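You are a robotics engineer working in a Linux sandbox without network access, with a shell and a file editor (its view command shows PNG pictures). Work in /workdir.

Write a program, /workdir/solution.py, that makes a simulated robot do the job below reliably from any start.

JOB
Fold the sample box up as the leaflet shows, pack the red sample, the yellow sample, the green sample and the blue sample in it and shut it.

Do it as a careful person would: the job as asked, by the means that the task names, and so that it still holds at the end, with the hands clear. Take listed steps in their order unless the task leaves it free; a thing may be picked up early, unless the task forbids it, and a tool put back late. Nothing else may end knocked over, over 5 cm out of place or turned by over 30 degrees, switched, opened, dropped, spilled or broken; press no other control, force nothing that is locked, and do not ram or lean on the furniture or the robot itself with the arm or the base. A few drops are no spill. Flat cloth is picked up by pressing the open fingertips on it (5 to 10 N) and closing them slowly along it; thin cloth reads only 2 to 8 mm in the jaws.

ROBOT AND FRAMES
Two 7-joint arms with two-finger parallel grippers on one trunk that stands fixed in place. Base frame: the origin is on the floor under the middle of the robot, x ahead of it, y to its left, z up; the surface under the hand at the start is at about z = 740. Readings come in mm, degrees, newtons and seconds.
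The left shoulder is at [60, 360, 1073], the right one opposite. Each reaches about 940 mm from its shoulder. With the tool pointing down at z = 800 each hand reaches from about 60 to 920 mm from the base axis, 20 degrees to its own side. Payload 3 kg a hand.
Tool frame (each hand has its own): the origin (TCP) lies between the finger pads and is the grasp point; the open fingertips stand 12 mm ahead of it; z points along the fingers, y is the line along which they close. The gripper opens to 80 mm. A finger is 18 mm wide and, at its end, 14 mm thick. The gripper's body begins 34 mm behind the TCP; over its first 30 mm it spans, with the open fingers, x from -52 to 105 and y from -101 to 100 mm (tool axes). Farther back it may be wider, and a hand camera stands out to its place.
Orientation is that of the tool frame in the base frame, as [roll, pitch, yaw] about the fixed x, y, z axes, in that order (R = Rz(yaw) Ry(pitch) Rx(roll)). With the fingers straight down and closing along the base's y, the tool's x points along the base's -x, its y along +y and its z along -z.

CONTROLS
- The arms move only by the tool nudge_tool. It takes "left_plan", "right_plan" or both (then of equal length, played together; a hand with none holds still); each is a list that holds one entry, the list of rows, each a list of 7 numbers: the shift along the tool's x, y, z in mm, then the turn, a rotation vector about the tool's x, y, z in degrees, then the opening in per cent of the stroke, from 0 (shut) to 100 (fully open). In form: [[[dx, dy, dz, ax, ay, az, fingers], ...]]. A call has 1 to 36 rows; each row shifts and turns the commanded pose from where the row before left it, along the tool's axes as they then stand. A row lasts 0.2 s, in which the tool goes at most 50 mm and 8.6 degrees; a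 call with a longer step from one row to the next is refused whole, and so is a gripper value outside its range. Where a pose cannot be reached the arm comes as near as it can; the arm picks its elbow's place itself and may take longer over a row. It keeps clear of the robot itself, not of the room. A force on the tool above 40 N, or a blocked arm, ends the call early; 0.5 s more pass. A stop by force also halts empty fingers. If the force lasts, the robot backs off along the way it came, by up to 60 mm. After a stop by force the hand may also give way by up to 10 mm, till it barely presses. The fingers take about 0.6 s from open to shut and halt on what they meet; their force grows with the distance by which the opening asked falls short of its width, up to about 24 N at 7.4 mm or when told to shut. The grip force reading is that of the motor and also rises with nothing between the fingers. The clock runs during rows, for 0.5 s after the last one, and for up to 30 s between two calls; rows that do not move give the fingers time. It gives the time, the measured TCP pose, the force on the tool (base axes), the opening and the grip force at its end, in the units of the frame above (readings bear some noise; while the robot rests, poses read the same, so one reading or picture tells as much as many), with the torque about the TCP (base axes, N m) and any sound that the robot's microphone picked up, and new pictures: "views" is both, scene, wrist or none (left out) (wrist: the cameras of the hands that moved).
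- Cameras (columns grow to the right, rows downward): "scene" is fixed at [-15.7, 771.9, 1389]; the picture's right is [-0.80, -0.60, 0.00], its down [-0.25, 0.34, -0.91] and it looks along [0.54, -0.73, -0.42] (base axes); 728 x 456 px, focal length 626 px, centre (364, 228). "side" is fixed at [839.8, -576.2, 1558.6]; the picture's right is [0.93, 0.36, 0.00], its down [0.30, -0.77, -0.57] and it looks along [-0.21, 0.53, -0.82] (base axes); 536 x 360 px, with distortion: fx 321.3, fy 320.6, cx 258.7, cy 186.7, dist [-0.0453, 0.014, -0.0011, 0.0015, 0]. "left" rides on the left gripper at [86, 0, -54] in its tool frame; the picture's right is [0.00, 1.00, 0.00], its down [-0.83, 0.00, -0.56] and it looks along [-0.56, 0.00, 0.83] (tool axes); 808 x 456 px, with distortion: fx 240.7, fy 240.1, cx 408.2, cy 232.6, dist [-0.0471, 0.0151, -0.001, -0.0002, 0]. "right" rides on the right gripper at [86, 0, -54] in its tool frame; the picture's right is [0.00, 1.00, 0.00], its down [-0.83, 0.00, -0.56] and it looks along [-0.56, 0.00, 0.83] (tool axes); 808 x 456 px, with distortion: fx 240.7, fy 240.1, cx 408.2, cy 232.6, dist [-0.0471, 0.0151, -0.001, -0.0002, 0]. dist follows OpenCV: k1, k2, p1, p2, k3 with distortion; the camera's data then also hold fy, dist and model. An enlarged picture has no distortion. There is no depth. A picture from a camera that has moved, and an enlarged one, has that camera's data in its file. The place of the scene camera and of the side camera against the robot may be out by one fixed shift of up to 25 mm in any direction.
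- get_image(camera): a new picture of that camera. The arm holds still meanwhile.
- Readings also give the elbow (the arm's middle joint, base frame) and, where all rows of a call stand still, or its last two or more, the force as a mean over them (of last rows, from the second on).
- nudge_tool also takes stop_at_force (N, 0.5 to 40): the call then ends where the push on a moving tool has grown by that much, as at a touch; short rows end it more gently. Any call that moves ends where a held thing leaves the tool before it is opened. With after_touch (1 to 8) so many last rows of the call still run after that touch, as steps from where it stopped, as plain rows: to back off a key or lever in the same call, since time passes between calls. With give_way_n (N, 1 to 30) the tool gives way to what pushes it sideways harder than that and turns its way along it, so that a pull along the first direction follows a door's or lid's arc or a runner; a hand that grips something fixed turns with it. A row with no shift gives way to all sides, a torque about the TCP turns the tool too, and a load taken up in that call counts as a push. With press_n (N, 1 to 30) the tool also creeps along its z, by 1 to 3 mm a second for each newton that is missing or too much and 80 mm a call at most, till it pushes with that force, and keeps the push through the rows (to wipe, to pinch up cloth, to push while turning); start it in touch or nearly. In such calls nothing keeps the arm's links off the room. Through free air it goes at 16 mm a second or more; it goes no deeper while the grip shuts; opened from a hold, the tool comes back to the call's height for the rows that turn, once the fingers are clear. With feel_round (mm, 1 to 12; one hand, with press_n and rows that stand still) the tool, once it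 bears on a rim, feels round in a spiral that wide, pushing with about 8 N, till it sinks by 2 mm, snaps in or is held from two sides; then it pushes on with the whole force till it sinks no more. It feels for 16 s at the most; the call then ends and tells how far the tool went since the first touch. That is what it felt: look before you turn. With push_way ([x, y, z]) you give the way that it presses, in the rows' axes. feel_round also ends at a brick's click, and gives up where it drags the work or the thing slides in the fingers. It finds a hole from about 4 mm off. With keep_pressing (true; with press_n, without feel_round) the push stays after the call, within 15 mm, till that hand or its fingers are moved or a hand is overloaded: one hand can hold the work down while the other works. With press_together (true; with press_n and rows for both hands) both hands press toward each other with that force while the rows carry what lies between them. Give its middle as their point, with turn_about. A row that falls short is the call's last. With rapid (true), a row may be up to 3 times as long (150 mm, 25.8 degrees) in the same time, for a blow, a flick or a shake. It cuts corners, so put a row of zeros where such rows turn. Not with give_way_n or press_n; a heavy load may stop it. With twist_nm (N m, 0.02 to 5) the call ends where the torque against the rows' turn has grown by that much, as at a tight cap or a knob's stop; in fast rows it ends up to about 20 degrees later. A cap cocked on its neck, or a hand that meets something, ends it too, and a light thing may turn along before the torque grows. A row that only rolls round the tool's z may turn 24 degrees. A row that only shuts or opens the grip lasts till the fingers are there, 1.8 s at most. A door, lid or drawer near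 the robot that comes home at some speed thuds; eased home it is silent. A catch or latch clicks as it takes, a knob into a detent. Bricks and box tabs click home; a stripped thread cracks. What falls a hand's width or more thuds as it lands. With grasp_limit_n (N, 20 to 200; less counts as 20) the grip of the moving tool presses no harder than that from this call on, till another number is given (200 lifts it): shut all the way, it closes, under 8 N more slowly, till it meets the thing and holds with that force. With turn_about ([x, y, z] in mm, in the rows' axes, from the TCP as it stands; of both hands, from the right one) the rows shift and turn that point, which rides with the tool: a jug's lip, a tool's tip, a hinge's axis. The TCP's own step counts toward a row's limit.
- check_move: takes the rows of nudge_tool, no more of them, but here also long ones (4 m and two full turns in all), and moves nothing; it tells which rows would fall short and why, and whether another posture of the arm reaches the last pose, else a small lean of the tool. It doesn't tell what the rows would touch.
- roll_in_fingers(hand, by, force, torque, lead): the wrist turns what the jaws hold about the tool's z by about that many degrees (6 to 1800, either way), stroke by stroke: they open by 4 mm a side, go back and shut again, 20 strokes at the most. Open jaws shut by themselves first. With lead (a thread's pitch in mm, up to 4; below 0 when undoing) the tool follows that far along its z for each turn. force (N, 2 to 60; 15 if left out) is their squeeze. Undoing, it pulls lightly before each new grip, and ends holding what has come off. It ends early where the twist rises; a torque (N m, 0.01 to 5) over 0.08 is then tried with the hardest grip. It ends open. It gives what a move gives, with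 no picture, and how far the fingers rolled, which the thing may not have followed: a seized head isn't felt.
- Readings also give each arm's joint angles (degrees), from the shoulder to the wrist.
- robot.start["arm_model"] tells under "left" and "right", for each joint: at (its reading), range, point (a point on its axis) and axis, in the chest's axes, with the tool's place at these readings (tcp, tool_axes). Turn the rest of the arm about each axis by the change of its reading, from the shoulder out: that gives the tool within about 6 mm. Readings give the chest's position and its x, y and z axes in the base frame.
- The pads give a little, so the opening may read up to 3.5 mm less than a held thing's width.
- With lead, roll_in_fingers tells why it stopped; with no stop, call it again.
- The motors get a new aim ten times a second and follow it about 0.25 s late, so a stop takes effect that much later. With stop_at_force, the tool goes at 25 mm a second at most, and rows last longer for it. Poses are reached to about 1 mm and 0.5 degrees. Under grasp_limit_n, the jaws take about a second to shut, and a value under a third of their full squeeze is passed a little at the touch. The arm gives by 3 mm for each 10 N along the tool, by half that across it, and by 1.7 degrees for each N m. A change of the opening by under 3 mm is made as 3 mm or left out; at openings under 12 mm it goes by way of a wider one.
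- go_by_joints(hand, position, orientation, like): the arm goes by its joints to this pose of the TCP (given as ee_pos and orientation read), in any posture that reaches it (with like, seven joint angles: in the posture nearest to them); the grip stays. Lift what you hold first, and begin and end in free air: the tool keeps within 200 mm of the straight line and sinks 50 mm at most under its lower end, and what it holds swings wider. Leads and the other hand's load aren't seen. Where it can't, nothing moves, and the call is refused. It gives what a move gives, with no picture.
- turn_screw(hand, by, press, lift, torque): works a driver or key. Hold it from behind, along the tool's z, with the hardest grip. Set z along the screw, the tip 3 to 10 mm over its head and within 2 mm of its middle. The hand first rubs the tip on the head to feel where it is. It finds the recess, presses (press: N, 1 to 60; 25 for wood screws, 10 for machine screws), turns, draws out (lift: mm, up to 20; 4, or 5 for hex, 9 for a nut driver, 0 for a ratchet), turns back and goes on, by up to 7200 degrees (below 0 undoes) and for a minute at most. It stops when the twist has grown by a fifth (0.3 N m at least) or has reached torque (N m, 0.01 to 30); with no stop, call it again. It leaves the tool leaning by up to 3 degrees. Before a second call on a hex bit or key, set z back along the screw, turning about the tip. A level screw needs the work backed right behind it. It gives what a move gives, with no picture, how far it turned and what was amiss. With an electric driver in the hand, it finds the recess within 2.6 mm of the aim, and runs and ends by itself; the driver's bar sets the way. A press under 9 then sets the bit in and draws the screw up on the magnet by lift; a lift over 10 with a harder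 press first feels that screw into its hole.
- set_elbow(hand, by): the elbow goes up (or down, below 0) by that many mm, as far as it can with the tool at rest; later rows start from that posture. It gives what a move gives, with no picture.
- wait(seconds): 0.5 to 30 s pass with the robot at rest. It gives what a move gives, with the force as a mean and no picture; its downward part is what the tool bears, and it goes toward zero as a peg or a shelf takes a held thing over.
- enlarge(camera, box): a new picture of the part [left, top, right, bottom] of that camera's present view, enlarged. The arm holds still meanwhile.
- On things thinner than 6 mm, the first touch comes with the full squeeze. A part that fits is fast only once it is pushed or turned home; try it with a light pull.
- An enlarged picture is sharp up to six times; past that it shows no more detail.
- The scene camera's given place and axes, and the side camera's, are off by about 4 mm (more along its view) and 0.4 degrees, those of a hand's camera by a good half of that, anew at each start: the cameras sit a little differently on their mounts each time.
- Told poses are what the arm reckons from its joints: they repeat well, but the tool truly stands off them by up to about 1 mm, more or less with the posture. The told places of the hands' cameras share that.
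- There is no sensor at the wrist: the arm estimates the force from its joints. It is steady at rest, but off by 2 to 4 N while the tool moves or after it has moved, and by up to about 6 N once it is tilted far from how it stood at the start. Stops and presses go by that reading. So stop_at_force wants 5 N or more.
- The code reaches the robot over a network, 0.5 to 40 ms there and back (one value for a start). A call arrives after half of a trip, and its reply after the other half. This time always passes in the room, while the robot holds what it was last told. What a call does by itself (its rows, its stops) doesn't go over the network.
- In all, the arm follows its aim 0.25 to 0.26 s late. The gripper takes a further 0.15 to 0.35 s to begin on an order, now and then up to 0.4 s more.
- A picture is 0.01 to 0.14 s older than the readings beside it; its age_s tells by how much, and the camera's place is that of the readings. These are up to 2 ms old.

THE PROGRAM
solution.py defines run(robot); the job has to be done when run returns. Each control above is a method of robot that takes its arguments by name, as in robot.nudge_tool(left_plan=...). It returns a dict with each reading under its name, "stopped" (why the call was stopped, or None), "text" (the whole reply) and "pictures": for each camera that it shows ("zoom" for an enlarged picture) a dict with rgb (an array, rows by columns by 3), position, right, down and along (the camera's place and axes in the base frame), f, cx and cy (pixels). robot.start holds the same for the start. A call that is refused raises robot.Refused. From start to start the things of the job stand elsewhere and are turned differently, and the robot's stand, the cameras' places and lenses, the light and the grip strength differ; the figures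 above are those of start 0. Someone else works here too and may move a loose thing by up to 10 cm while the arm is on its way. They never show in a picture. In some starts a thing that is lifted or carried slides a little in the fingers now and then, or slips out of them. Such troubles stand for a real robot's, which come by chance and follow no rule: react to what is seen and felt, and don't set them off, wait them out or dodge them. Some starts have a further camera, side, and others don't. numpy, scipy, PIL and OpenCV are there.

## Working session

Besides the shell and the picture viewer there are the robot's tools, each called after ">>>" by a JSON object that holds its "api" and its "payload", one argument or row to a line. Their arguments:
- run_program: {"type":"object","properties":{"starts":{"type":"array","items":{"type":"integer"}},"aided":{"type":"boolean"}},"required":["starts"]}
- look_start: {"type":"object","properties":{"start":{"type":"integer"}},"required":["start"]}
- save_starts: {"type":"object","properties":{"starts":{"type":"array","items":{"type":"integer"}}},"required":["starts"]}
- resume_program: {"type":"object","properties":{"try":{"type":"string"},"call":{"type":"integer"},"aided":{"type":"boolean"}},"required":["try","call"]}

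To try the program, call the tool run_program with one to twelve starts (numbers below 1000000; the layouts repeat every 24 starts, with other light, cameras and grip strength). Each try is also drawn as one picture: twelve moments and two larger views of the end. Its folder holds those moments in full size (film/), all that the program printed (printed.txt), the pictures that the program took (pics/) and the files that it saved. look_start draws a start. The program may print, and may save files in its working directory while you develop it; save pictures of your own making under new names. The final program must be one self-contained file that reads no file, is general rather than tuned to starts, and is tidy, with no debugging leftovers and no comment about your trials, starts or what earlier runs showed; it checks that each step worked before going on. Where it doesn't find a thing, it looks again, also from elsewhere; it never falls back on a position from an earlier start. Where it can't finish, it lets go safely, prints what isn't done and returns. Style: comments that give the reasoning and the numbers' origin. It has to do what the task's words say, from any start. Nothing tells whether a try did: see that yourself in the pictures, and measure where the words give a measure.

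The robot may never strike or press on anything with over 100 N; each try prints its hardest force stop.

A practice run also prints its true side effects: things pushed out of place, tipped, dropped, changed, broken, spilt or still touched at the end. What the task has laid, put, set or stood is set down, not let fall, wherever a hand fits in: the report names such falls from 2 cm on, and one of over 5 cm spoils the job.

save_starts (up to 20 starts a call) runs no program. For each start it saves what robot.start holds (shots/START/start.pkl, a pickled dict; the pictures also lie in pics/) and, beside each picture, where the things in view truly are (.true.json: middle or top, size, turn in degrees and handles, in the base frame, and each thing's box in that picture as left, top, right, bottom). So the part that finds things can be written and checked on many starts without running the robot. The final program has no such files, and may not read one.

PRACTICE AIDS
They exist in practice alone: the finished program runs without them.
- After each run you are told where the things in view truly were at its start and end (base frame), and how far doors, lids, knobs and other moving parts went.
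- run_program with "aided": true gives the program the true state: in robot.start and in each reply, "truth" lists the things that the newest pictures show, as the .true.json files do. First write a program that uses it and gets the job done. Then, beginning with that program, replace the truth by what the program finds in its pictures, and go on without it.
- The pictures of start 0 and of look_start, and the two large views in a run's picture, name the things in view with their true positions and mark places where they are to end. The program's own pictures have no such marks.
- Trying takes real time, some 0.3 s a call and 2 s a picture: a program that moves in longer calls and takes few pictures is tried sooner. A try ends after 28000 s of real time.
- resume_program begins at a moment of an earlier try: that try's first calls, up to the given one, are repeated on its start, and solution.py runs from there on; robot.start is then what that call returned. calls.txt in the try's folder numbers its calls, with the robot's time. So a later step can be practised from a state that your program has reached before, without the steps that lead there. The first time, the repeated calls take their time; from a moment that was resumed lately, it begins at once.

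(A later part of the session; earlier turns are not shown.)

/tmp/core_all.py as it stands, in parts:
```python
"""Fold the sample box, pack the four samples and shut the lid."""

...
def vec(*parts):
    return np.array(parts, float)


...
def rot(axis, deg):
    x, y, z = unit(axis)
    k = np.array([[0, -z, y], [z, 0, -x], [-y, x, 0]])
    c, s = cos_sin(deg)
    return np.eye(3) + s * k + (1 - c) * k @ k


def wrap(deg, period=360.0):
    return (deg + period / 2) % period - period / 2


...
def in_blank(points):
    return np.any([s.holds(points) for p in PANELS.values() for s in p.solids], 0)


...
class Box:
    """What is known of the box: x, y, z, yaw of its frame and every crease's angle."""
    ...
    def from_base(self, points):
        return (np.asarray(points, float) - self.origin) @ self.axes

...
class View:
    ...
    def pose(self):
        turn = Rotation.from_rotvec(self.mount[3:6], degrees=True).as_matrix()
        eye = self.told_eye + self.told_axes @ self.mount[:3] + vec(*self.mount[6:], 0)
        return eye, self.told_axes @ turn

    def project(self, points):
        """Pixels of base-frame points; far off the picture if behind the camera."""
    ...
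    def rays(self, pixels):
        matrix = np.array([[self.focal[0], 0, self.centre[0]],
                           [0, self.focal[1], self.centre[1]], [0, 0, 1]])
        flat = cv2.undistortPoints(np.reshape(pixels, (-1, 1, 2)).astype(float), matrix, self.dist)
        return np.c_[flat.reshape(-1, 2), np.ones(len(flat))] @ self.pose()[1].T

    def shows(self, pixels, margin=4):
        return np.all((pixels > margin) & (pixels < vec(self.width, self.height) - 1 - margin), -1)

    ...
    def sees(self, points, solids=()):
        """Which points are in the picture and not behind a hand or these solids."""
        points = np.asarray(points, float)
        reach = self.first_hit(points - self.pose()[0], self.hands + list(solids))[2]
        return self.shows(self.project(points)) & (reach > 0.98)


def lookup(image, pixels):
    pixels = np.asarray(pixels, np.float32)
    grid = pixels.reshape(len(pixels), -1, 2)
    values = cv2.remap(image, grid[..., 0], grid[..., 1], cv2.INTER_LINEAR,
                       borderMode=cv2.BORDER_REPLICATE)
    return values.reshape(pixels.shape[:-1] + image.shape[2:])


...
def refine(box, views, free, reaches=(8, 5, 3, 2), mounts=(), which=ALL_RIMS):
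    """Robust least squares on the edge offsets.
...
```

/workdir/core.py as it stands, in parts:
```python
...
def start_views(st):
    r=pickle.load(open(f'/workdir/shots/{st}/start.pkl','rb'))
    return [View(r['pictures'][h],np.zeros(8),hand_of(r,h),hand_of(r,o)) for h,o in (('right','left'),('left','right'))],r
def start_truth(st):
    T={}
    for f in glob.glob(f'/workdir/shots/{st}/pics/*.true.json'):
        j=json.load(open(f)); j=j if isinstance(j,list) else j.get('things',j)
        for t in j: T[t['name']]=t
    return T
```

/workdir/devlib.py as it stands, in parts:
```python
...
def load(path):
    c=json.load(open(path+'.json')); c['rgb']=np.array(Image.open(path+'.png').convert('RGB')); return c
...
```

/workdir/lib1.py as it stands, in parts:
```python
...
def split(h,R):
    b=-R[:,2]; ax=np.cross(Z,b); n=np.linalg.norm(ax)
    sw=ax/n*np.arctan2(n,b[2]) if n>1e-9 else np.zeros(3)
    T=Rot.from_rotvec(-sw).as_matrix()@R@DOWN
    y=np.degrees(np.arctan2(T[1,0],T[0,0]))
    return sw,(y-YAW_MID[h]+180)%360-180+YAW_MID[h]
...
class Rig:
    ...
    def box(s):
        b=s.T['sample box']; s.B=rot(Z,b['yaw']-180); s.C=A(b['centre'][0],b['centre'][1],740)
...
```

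View /workdir/v/a.png

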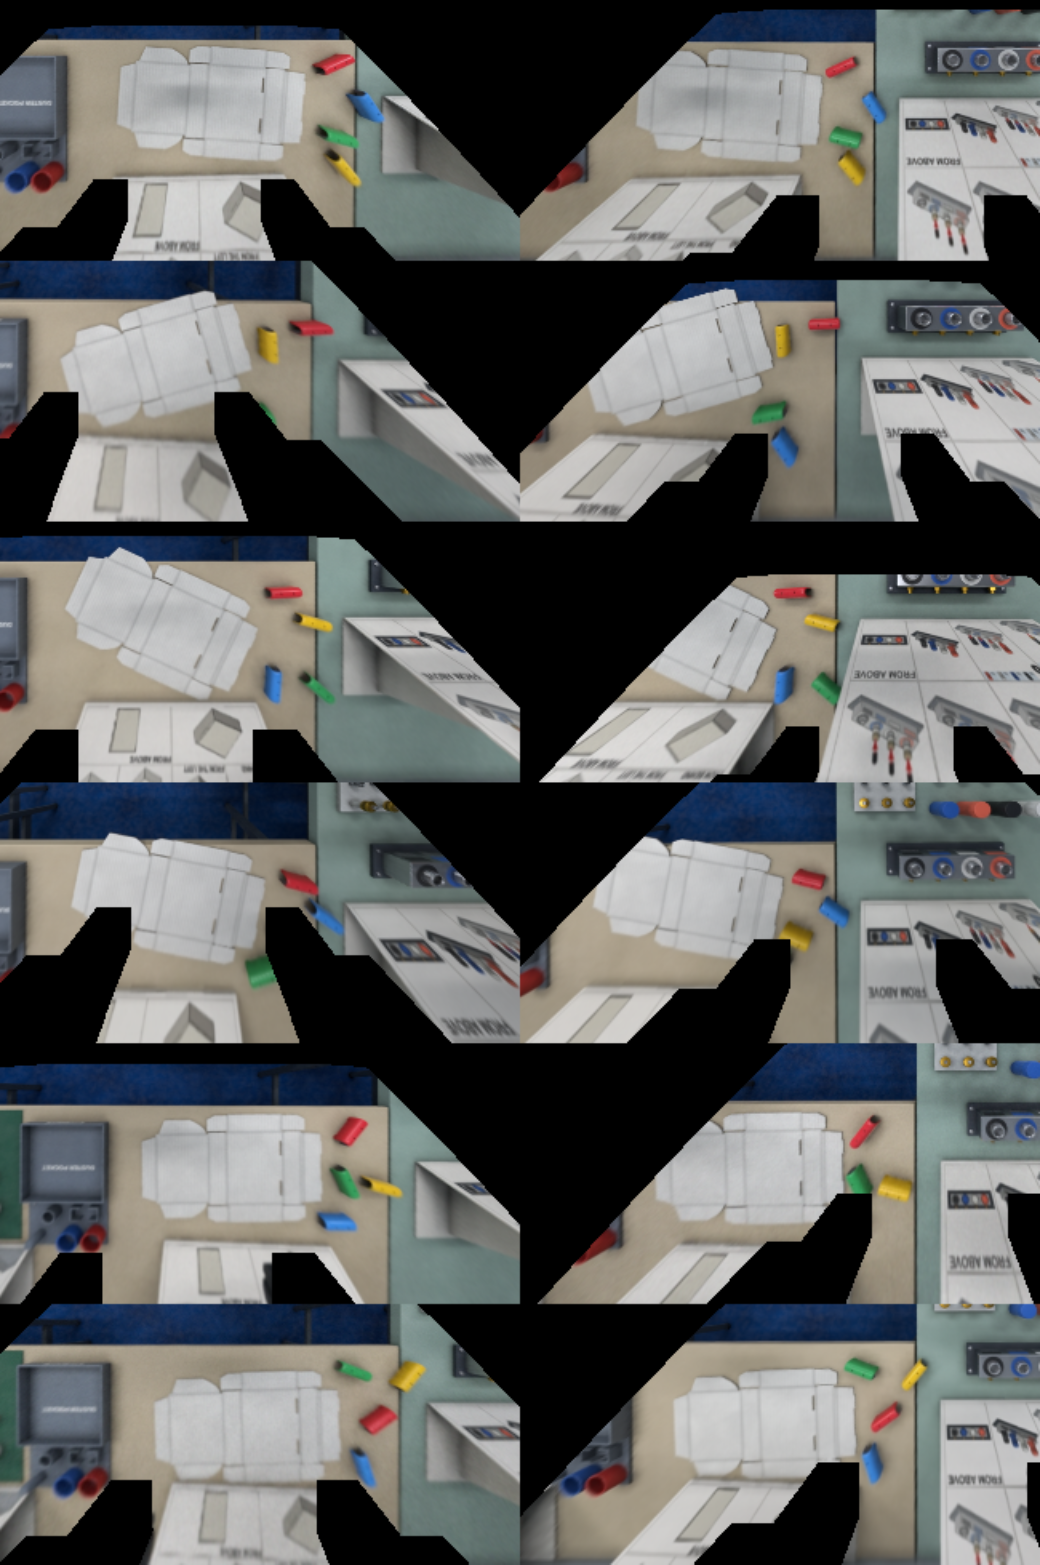

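```bash
cd /workdir && cat > src/50_samples.py <<'E'
# ---------------------------------------------------------------------------
# The samples: painted covers, found by colour and fitted by their outline
# ---------------------------------------------------------------------------

HUES = {"red": 355, "yellow": 47, "green": 141, "blue": 212}  # in packing order
SAMPLE_LENGTH, SAMPLE_WIDTH, SAMPLE_HEIGHT = 72.0, 25.0, 31.0


def make_sample_hull():
    """Points on a cover's hull: straight walls, a round back and ends that curve in."""
    points = []
    for z, half_length, half_width in ((0, 30, 12.5), (6, 34, 12.5), (20, 36, 12.5),
                                       (26, 35, 10.5), (29.5, 33, 6), (31, 30, 0)):
        points += [(a * half_length, b * half_width, z) for a in (-1, 1) for b in (-1, 1)]
    return np.array(points, float)


SAMPLE_HULL = make_sample_hull()


class Sample:
    """A sample's place: the middle of its foot in the base frame, and its long axis."""

    def __init__(self, foot, yaw):
        self.foot, self.yaw = np.asarray(foot, float), yaw

    def to_base(self, points):
        return np.asarray(points, float) @ rot(Z, self.yaw).T + self.foot

    def outline(self, view, grow=1.0):
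        middle = vec(0, 0, SAMPLE_HEIGHT / 2)
        pixels = view.project(self.to_base(middle + (SAMPLE_HULL - middle) * grow))
        return cv2.convexHull(pixels.astype(np.float32))[:, 0]


def paint_masks(view):
    """Paint is at least 45 % saturated; the floor is blue too, but half as bright."""
    hue, saturation, value = cv2.split(cv2.cvtColor(view.colour, cv2.COLOR_RGB2HSV))
    return {name: (np.abs(wrap(hue - own)) < 14) & (saturation > 0.45)
            & (value > {"blue": 0.6, "yellow": 0.5}.get(name, 0.3)) for name, own in HUES.items()}


def paint_votes(view, name):
    """Per pixel 1: this paint, -1: plainly something else, 0: dark or another sample."""
    masks = paint_masks(view)
    unsure = np.any(list(masks.values()), 0) | (view.colour[..., 1] < 0.42)
    return np.where(masks[name], 1.0, np.where(unsure, 0.0, -1.0)).astype(np.float32)


def votes_inside(votes, outline):
    """The votes within an outline, weighted by how much of each pixel it covers."""
    low = np.maximum(np.floor(outline.min(0)).astype(int) - 2, 0)
    high = np.minimum(np.ceil(outline.max(0)).astype(int) + 3, votes.shape[::-1])
    if np.any(high <= low):
        return np.zeros(1)
    fine = 4  # drawn this much finer than the pixels
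    cover = np.zeros(((high - low) * fine)[::-1], np.uint8)
    cv2.fillConvexPoly(cover, np.round((outline - low + 0.5) * fine - 0.5).astype(np.int32), 255)
    cover = cv2.resize(cover, tuple(int(n) for n in high - low), interpolation=cv2.INTER_AREA) / 255.0
    return cover * votes[low[1]:high[1], low[0]:high[0]]


def fit_sample(guess, views, votes):
    """Move and turn the model until its outlines hold the most paint."""
    def score(sample):
        return sum(votes_inside(v, sample.outline(view)).sum() for view, v in zip(views, votes))

    best = max((Sample(guess.foot, guess.yaw + turn) for turn in range(0, 180, 20)), key=score)
    best_score = score(best)
    for step in (6, 3, 1.5, 0.7, 0.35):
        for _ in range(8):
            moves = [Sample(best.to_base(s * step * axis), best.yaw) for s in (-1, 1) for axis in (X, Y)]
            moves += [Sample(best.foot, best.yaw + s * 2 * step) for s in (-1, 1)]
            scores = [score(move) for move in moves]
            if max(scores) <= best_score:
                break
            best, best_score = moves[int(np.argmax(scores))], max(scores)
    return best


def likeness(sample, views, votes):
    """Share of the outline filled with paint, less the paint just outside it (1: perfect)."""
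    area = filled = spilt = 0.0
    for view, v in zip(views, votes):
        if view.sees([sample.to_base((0, 0, SAMPLE_HEIGHT / 2))])[0]:
            inner, outer = (votes_inside(v, sample.outline(view, grow)) for grow in (1.0, 1.35))
            area += cv2.contourArea(sample.outline(view))
            filled += inner.sum()
            spilt += outer[outer > 0].sum() - inner[inner > 0].sum()
    return (filled - 2 * spilt) / area if area else 0.0


def find_sample(name, views, level, plausible):
    """The best-fitting patch of this paint at a plausible place, or None."""
    votes = [paint_votes(view, name) for view in views]
    guesses = []
    for view, v in zip(views, votes):
        _, _, stats, middles = cv2.connectedComponentsWithStats((v > 0).astype(np.uint8))
        eye = view.pose()[0]
        for area, ray in zip(stats[1:, cv2.CC_STAT_AREA], view.rays(middles)[1:]):
            depth = (level + SAMPLE_HEIGHT / 2 - eye[2]) / ray[2]
            foot = eye + depth * ray - SAMPLE_HEIGHT / 2 * Z
            # The smallest side of a sample covers 775 mm2.
            big = depth > 0 and area * (depth / view.focal[0]) ** 2 > 400
            if big and plausible(foot) and all(np.linalg.norm(foot - g.foot) > 20 for g in guesses):
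                guesses.append(Sample(foot, 0))
    fits = [fit_sample(guess, views, votes) for guess in guesses]
    rated = [(likeness(fit, views, votes), fit) for fit in fits if plausible(fit.foot)]
    rating, best = max(rated, key=lambda r: r[0], default=(0, None))
    return best if rating > 0.45 else None
E
cat > src/55_table.py <<'E'
# ---------------------------------------------------------------------------
# The table: where it is bare, and how high the things on it may stand
# ---------------------------------------------------------------------------

CELL = 4.0
GRID_X, GRID_Y = np.arange(240, 1140, CELL), np.arange(-860, 660, CELL)
GRID = np.stack(np.meshgrid(GRID_X, GRID_Y, indexing="ij"), -1)


def cells(points):
    """Index of the grid cell under each point."""
    index = np.round((np.asarray(points)[..., :2] - GRID[0, 0]) / CELL).astype(int)
    return np.clip(index[..., 0], 0, len(GRID_X) - 1), np.clip(index[..., 1], 0, len(GRID_Y) - 1)


def disc(radius):
    reach = np.arange(-int(radius / CELL), int(radius / CELL) + 1) * CELL
    return (np.hypot(*np.meshgrid(reach, reach)) <= radius + 0.5).astype(np.uint8)


class Table:
    """The job's own table top: its front edge, its two ends and a map of heights."""

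    def __init__(self, views, box):
        self.views, self.level = views, box["z"]
        self.ground = np.dstack([GRID, np.full(GRID.shape[:2], self.level)])
        self.seen = [v.sees(self.ground.reshape(-1, 3)).reshape(GRID.shape[:2]) for v in views]
        self.colours = [lookup(cv2.GaussianBlur(v.colour, (0, 0), 1.0), v.project(self.ground)) for v in views]
        flat = box.from_base(self.ground.reshape(-1, 3)) * vec(1, 1, 0)
        blank = in_blank(flat).reshape(GRID.shape[:2])
        self.blank = ndimage.binary_dilation(blank, disc(12))
        # What lies round the blank is mostly table, which gives the table's colour.
        self.own = self.like(ndimage.binary_dilation(blank, disc(28)) & ~self.blank)
        middle = np.abs(GRID_Y - box["y"]) < 300
        first = GRID_X[self.own.argmax(0)][middle & self.own.any(0)]
        self.edge = np.percentile(first, 30)
        # Across the table, the top runs on for as long as most of a 200 mm band is bare.
        band = (GRID_X > self.edge + 10) & (GRID_X < self.edge + 210)
        runs = ndimage.label(ndimage.binary_closing((self.own | self.blank)[band].mean(0) > 0.45,
                                                    np.ones(5)))[0]
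        along = GRID_Y[runs == runs[cells(box.origin)[1]]]
        self.right_end, self.left_end = along[0], along[-1]
        self.heights = None

    def like(self, patch):
        """Cells that some view shows in this patch's tint; shade changes only the brightness."""
        tints = [np.log((c[..., [0, 2]] + 0.01) / (c[..., [1]] + 0.01)) for c in self.colours]
        known = [t[patch & seen] for t, seen in zip(tints, self.seen)]
        if not sum(len(k) for k in known):
            return np.zeros_like(patch)
        tint = np.median(np.concatenate(known), 0)
        return np.any([ndimage.binary_opening(seen & (np.linalg.norm(t - tint, axis=2) < 0.055)
                                              & (c[..., 1] > 0.35), np.ones((2, 2)))
                       for t, c, seen in zip(tints, self.colours, self.seen)], 0)

    def holds(self, point, margin=0.0):
        return point[0] > self.edge + margin and self.right_end + margin < point[1] < self.left_end - margin

    def map_heights(self, samples):
        """Heights of everything but the box and the samples, which move."""
        x, y = GRID[..., 0], GRID[..., 1]
        beyond = self.like((y > self.left_end + 12) & (y < self.left_end + 28)
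                           & (x > self.edge) & (x < self.edge + 300))
        bare = self.own | self.blank | (beyond & (y > self.left_end)) | (np.abs(y - self.left_end - 2) < 12)
        bare |= (x < self.edge + 10) & (y < self.left_end)  # in front of the table there is only floor
        for sample in samples:
            local = (self.ground - sample.foot) @ rot(Z, sample.yaw)
            bare |= (np.abs(local[..., 0]) < 62) & (np.abs(local[..., 1]) < 40) & (y < self.left_end)
        taken = ndimage.binary_opening(~bare, np.ones((3, 3)))
        # Tools and trays get 120 mm. Whatever hides the table for more than 160 mm is
        # taken for a leaflet: it leans back by 36 degrees and overhangs its stand.
        self.heights = 120.0 * taken
        for j in range(len(GRID_Y)):
            for run, in ndimage.find_objects(ndimage.label(taken[:, j] & (GRID_X > self.edge + 60))[0]):
                if (run.stop - run.start) * CELL > 160 and GRID_Y[j] > self.right_end:
                    behind = GRID_X[run.start:] - GRID_X[run.start]
                    self.heights[run.start:, j] = np.minimum(15 + 1.4 * behind, 290)
                    break
E
cat > /tmp/t5.py <<'E'
import sys,pickle,time; sys.path.insert(0,'/workdir')
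from core import *
B=pickle.load(open('/tmp/boxes.pkl','rb')); ims=[]
for st in range(24):
    V,r=start_views(st); T=start_truth(st); box=Box(B[st]); t=time.time()
    b=T['sample box']; box=Box(dict(x=b['centre'][0],y=b['centre'][1],z=740,yaw=b['yaw']-180))
    for v in V:  # stand-in for the calibration
        bb=refine(box,[v],dict(x=.3,y=.3,yaw=.3),(16,10,6,4,3),mounts=[v.mount])
    tb=Table(V,box); t1=time.time()-t
    print(st,tb.edge,tb.right_end,tb.left_end,end=' ')
    S=[]
    for k in HUES:
        s=find_sample(k,V,740,lambda p:tb.holds(p,-10)); tr=T[k+' sample']
        if s is None: print(k[0],'--',end=' '); continue
        S.append(s); d=rot(Z,s.yaw).T@(s.foot-tr['centre'])
        print(k[0],f"{d[0]:.0f},{d[1]:.0f},{wrap(s.yaw-tr['yaw'],180):.0f} ({likeness(s,V,[paint_votes(v,k) for v in V]):.2f})",end=' ')
    tb.map_heights(S); print(round(t1,1),round(time.time()-t,1))
    im=cv2.applyColorMap(np.clip(tb.heights*.85,0,255).astype(np.uint8),cv2.COLORMAP_TURBO); im[tb.heights==0]=255; im[tb.own&(tb.heights==0)]=(200,220,230)
    for s in S: im[cells(s.to_base(SAMPLE_HULL))]=0
    ims.append(cv2.putText(im,str(st),(5,15),0,.5,(0,0,0)))
cv2.imwrite('v/a.png',np.vstack([np.hstack(ims[i:i+4]) for i in range(0,24,4)]))
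E
python3 /tmp/t5.py
```

```text
0 504.0 -580.0 136.0 r 0,-1,-2 (0.77) y 1,0,1 (0.69) g -1,-0,-5 (0.48) b 1,0,1 (0.59) 0.7 1.2
1 496.0 -576.0 132.0 r -1,0,-1 (0.73) y 0,0,1 (0.72) g -0,1,-2 (0.60) b 2,0,-2 (0.57) 0.7 1.1
2 500.0 -676.0 32.0 r -1,-1,-2 (0.78) y 1,-1,-0 (0.85) g 1,-1,2 (0.62) b -1,0,-2 (0.53) 0.7 1.1
3 504.0 -576.0 132.0 r -1,1,0 (0.88) y -0,0,2 (0.84) g -1,2,1 (0.56) b -1,-0,-1 (0.71) 0.7 1.1
4 552.0 -476.0 236.0 r -0,0,-2 (0.77) y -0,-0,-1 (0.83) g -0,-1,-1 (0.59) b -2,0,3 (0.46) 0.7 1.1
5 548.0 -528.0 184.0 r -1,1,1 (0.56) y 0,1,-1 (0.80) g -1,-1,-2 (0.54) b -1,0,-6 (0.68) 0.7 1.1
6 496.0 -680.0 12.0 r -- y -1,-1,1 (0.87) g -1,-1,-4 (0.59) b -1,-0,2 (0.64) 0.7 1.0
7 504.0 -680.0 32.0 r 0,-0,-2 (0.77) y -1,-1,0 (0.82) g 0,0,0 (0.61) b -1,-0,-2 (0.52) 0.6 1.1
8 496.0 -576.0 132.0 r -1,0,-0 (0.79) y -0,0,0 (0.85) g 0,0,-6 (0.58) b -1,1,-5 (0.59) 0.7 1.1
9 504.0 -476.0 232.0 r -1,-0,2 (0.86) y 1,-0,-0 (0.80) g -1,-1,-2 (0.64) b -1,-1,-4 (0.67) 0.7 1.1
10 504.0 -628.0 84.0 r -0,-0,0 (0.76) y 1,1,-1 (0.75) g -0,0,-2 (0.76) b -0,0,-2 (0.63) 0.7 1.1
11 544.0 -476.0 236.0 r 1,-1,2 (0.74) y 1,-2,-1 (0.78) g -- b 1,-0,-1 (0.57) 0.7 1.1
12 500.0 -680.0 32.0 r -0,-1,0 (0.72) y -1,-2,0 (0.78) g -- b -0,-1,2 (0.64) 0.7 1.1
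13 544.0 -680.0 32.0 r 0,-0,-1 (0.82) y -0,-1,0 (0.81) g 3,-0,8 (0.56) b -1,-0,-3 (0.58) 0.7 1.1
14 504.0 -576.0 132.0 r -0,-0,1 (0.80) y -0,-0,-1 (0.71) g 0,1,3 (0.58) b -0,0,-1 (0.71) 0.7 1.2
15 504.0 -628.0 84.0 r 0,-1,-0 (0.75) y 0,-1,0 (0.81) g -0,0,-4 (0.52) b 1,-0,-1 (0.56) 0.7 1.1
16 500.0 -580.0 136.0 r 0,0,-1 (0.86) y -1,-3,-1 (0.72) g -- b 0,-2,-5 (0.67) 0.7 1.1
17 548.0 -476.0 236.0 r -0,1,-2 (0.79) y -0,-0,-1 (0.79) g -1,-0,4 (0.59) b 3,-3,-3 (0.64) 0.7 1.1
18 504.0 -576.0 132.0 r 1,-0,1 (0.83) y -1,-1,-1 (0.77) g -1,-0,0 (0.55) b 0,-0,-0 (0.62) 0.7 1.1
19 544.0 -532.0 184.0 r -0,-2,-2 (0.77) y -2,-1,0 (0.81) g -- b -1,-1,-6 (0.67) 0.7 1.1
20 500.0 -676.0 36.0 r 1,0,0 (0.88) y 2,0,0 (0.73) g 0,1,3 (0.59) b 0,-3,2 (0.72) 0.8 1.2
21 504.0 -528.0 184.0 r -0,1,-0 (0.72) y 0,1,1 (0.81) g -- b -2,1,0 (0.50) 0.7 1.1
22 500.0 -480.0 232.0 r -1,0,1 (0.81) y -1,1,1 (0.84) g -1,-2,-1 (0.51) b -0,-0,4 (0.49) 0.7 1.1
23 504.0 -528.0 180.0 r -2,1,-2 (0.78) y -0,1,0 (0.82) g 0,1,3 (0.64) b 2,-0,-1 (0.59) 0.7 1.2
```

View /workdir/v/a.png

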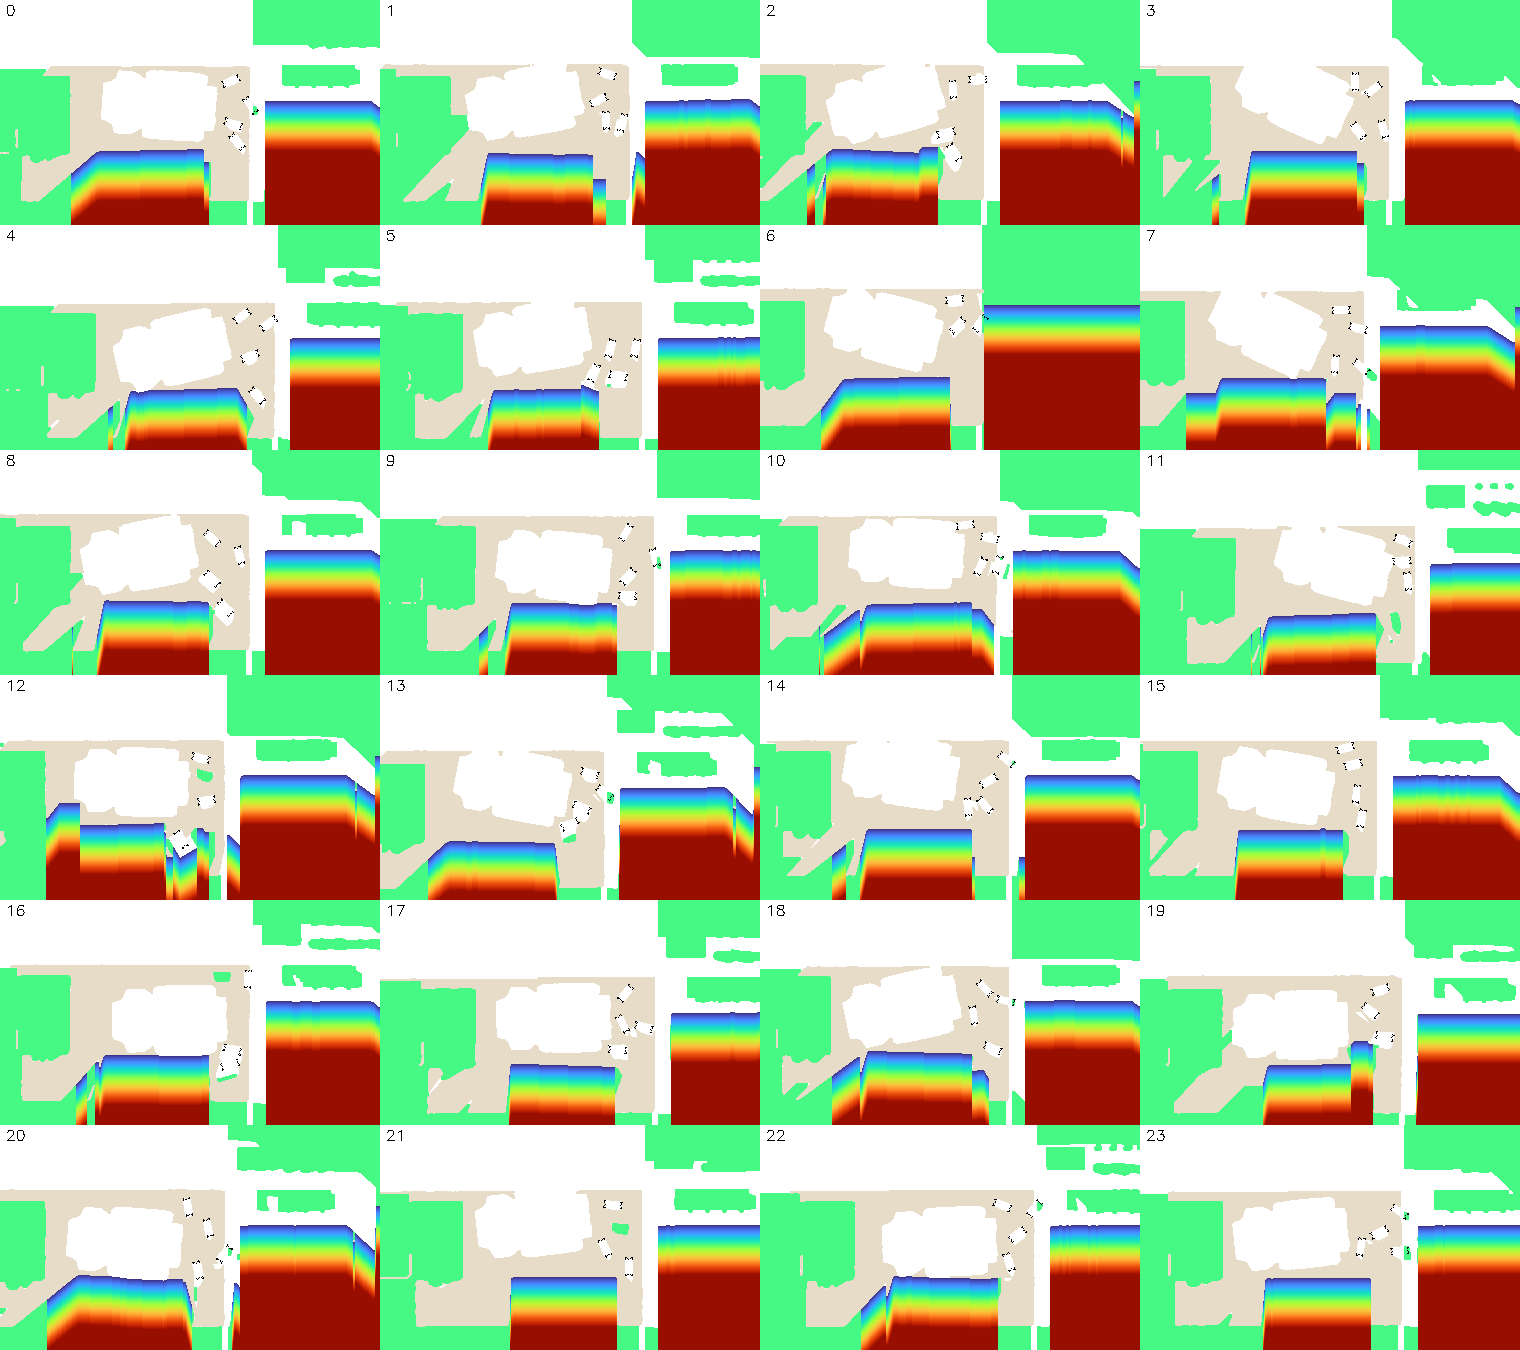

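```bash
cd /workdir && python3 - <<'E'
p='src/50_samples.py'; s=open(p).read()
a=s.index('def paint_masks'); b=s.index('def votes_inside')
s=s[:a]+'''def paint_masks(colour):
    """Where each paint shows.

    The limits part the paints from their look-alikes: the tan table and the brown cut
    edges (yellow), the pale green bench next door, and the floor, half as bright as blue.
    """
    hue, saturation, value = cv2.split(cv2.cvtColor(colour, cv2.COLOR_RGB2HSV))
    least = {"red": (0.35, 0.25), "yellow": (0.48, 0.45), "green": (0.33, 0.25), "blue": (0.38, 0.55)}
    return {name: (np.abs(wrap(hue - own)) < 14) & (saturation > least[name][0]) & (value > least[name][1])
            for name, own in HUES.items()}


def paint_votes(view, name):
    """Per pixel 1: this paint, -1: plainly something else, 0: dark or another sample."""
    masks = paint_masks(view.colour)
    unsure = np.any(list(masks.values()), 0) | (view.colour[..., 1] < 0.42)
    return np.where(masks[name], 1.0, np.where(unsure, 0.0, -1.0)).astype(np.float32)


'''+s[b:]
open(p,'w').write(s)
p='src/55_table.py'; s=open(p).read()
s=s.replace('''        # Across the table, the top runs on for as long as most of a 200 mm band is bare.
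        band = (GRID_X > self.edge + 10) & (GRID_X < self.edge + 210)
        runs = ndimage.label(ndimage.binary_closing((self.own | self.blank)[band].mean(0) > 0.45,
                                                    np.ones(5)))[0]
''','''        # Across the table, the top runs on for as long as a fifth of a 200 mm band is bare.
        band = (GRID_X > self.edge + 40) & (GRID_X < self.edge + 240)
        runs = ndimage.label((self.own | self.blank)[band].mean(0) > 0.2)[0]
''')
s=s.replace('''        for sample in samples:
            local = (self.ground - sample.foot) @ rot(Z, sample.yaw)
            bare |= (np.abs(local[..., 0]) < 62) & (np.abs(local[..., 1]) < 40) & (y < self.left_end)
''','''        for view, seen in zip(self.views, self.seen):
            hidden = np.zeros(view.pale.shape, np.uint8)
            for sample in samples:
                cv2.fillConvexPoly(hidden, np.round(sample.outline(view, 1.3)).astype(np.int32), 1)
            bare |= seen & (lookup(hidden, view.project(self.ground)) > 0) & (y < self.left_end + 20)
''')
open(p,'w').write(s)
E
python3 /tmp/t5.py
```

```text
0 504.0 -580.0 136.0 r 0,-1,-2 (0.81) y 1,0,1 (0.67) g 1,-0,-3 (0.59) b 1,0,0 (0.69) 0.7 1.1
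1 496.0 -576.0 136.0 r -1,0,0 (0.82) y 0,0,1 (0.75) g 0,-0,-1 (0.71) b 1,0,-1 (0.67) 0.7 1.1
2 500.0 -676.0 32.0 r -1,-0,-1 (0.82) y 0,-0,0 (0.85) g -1,-2,-1 (0.67) b -2,-1,-1 (0.62) 0.6 1.0
3 504.0 -580.0 132.0 r -0,0,0 (0.91) y -0,0,1 (0.82) g 0,1,0 (0.67) b -1,0,-1 (0.76) 0.6 1.0
4 552.0 -476.0 236.0 r -0,-0,-0 (0.82) y -1,-1,0 (0.81) g 0,-2,1 (0.75) b -0,1,3 (0.55) 0.7 1.1
5 548.0 -528.0 184.0 r 0,1,-1 (0.75) y -1,0,-2 (0.76) g 1,0,0 (0.71) b -1,-0,-4 (0.76) 0.6 1.0
6 496.0 -680.0 32.0 r 1,-1,-0 (0.83) y -1,-0,0 (0.85) g -0,-1,-2 (0.68) b -0,-1,2 (0.74) 0.6 1.0
7 504.0 -680.0 32.0 r -1,-1,-1 (0.83) y -1,-1,-1 (0.78) g -0,-0,-1 (0.73) b -0,-1,-1 (0.61) 0.6 0.9
8 496.0 -580.0 136.0 r -0,-0,-0 (0.84) y -1,0,0 (0.83) g 0,-0,-3 (0.71) b -1,1,-2 (0.71) 0.6 1.0
9 504.0 -476.0 232.0 r -0,-1,0 (0.89) y -0,-1,0 (0.80) g -1,-1,-1 (0.79) b -0,-1,-2 (0.75) 0.7 1.1
10 504.0 -628.0 84.0 r 0,0,0 (0.81) y 0,-0,-1 (0.73) g 0,0,0 (0.84) b 0,0,-1 (0.69) 0.6 1.0
11 544.0 -480.0 236.0 r 2,-1,1 (0.78) y 1,-2,-2 (0.78) g 0,-1,1 (0.51) b 3,1,-0 (0.67) 0.6 1.0
12 500.0 -680.0 36.0 r 1,-1,0 (0.79) y -1,-1,3 (0.83) g -0,-3,-1 (0.51) b 0,-0,2 (0.72) 0.7 1.1
13 544.0 -680.0 32.0 r -0,-1,-0 (0.86) y -0,0,1 (0.91) g 0,-1,3 (0.79) b -0,-0,-2 (0.66) 0.6 1.0
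14 504.0 -576.0 132.0 r 0,-1,1 (0.83) y -1,-0,0 (0.73) g -0,1,1 (0.69) b -1,1,-0 (0.78) 0.6 1.0
15 504.0 -628.0 84.0 r -0,-1,0 (0.80) y 0,-1,0 (0.80) g 0,0,-1 (0.63) b 1,-0,-2 (0.63) 0.6 1.0
16 500.0 -580.0 136.0 r 1,1,-1 (0.90) y -2,-3,2 (0.76) g -0,-2,-3 (0.61) b 1,-3,-2 (0.76) 0.6 1.0
17 548.0 -476.0 236.0 r -0,1,-1 (0.84) y 0,-1,-1 (0.78) g -0,-0,2 (0.67) b 1,-3,1 (0.66) 0.6 1.0
18 504.0 -576.0 132.0 r 1,-0,1 (0.84) y -1,-1,-2 (0.75) g 0,1,0 (0.68) b 0,0,0 (0.70) 0.6 1.0
19 544.0 -532.0 184.0 r -0,-2,0 (0.83) y -1,-1,0 (0.80) g -- b 0,-1,-3 (0.78) 0.6 1.0
20 500.0 -680.0 36.0 r 0,-0,-0 (0.90) y 3,0,1 (0.80) g 0,0,1 (0.69) b 0,-3,1 (0.78) 0.6 1.0
21 504.0 -528.0 184.0 r -0,1,-0 (0.82) y -0,1,2 (0.80) g 1,-1,-4 (0.56) b -0,1,0 (0.60) 0.6 1.0
22 500.0 -480.0 232.0 r -0,-0,1 (0.87) y -1,1,1 (0.82) g -0,0,-3 (0.62) b -1,-0,5 (0.56) 0.7 1.0
23 504.0 -528.0 184.0 r -1,1,-1 (0.81) y 0,1,0 (0.81) g 0,-0,2 (0.80) b -1,0,-1 (0.67) 0.7 1.0
```

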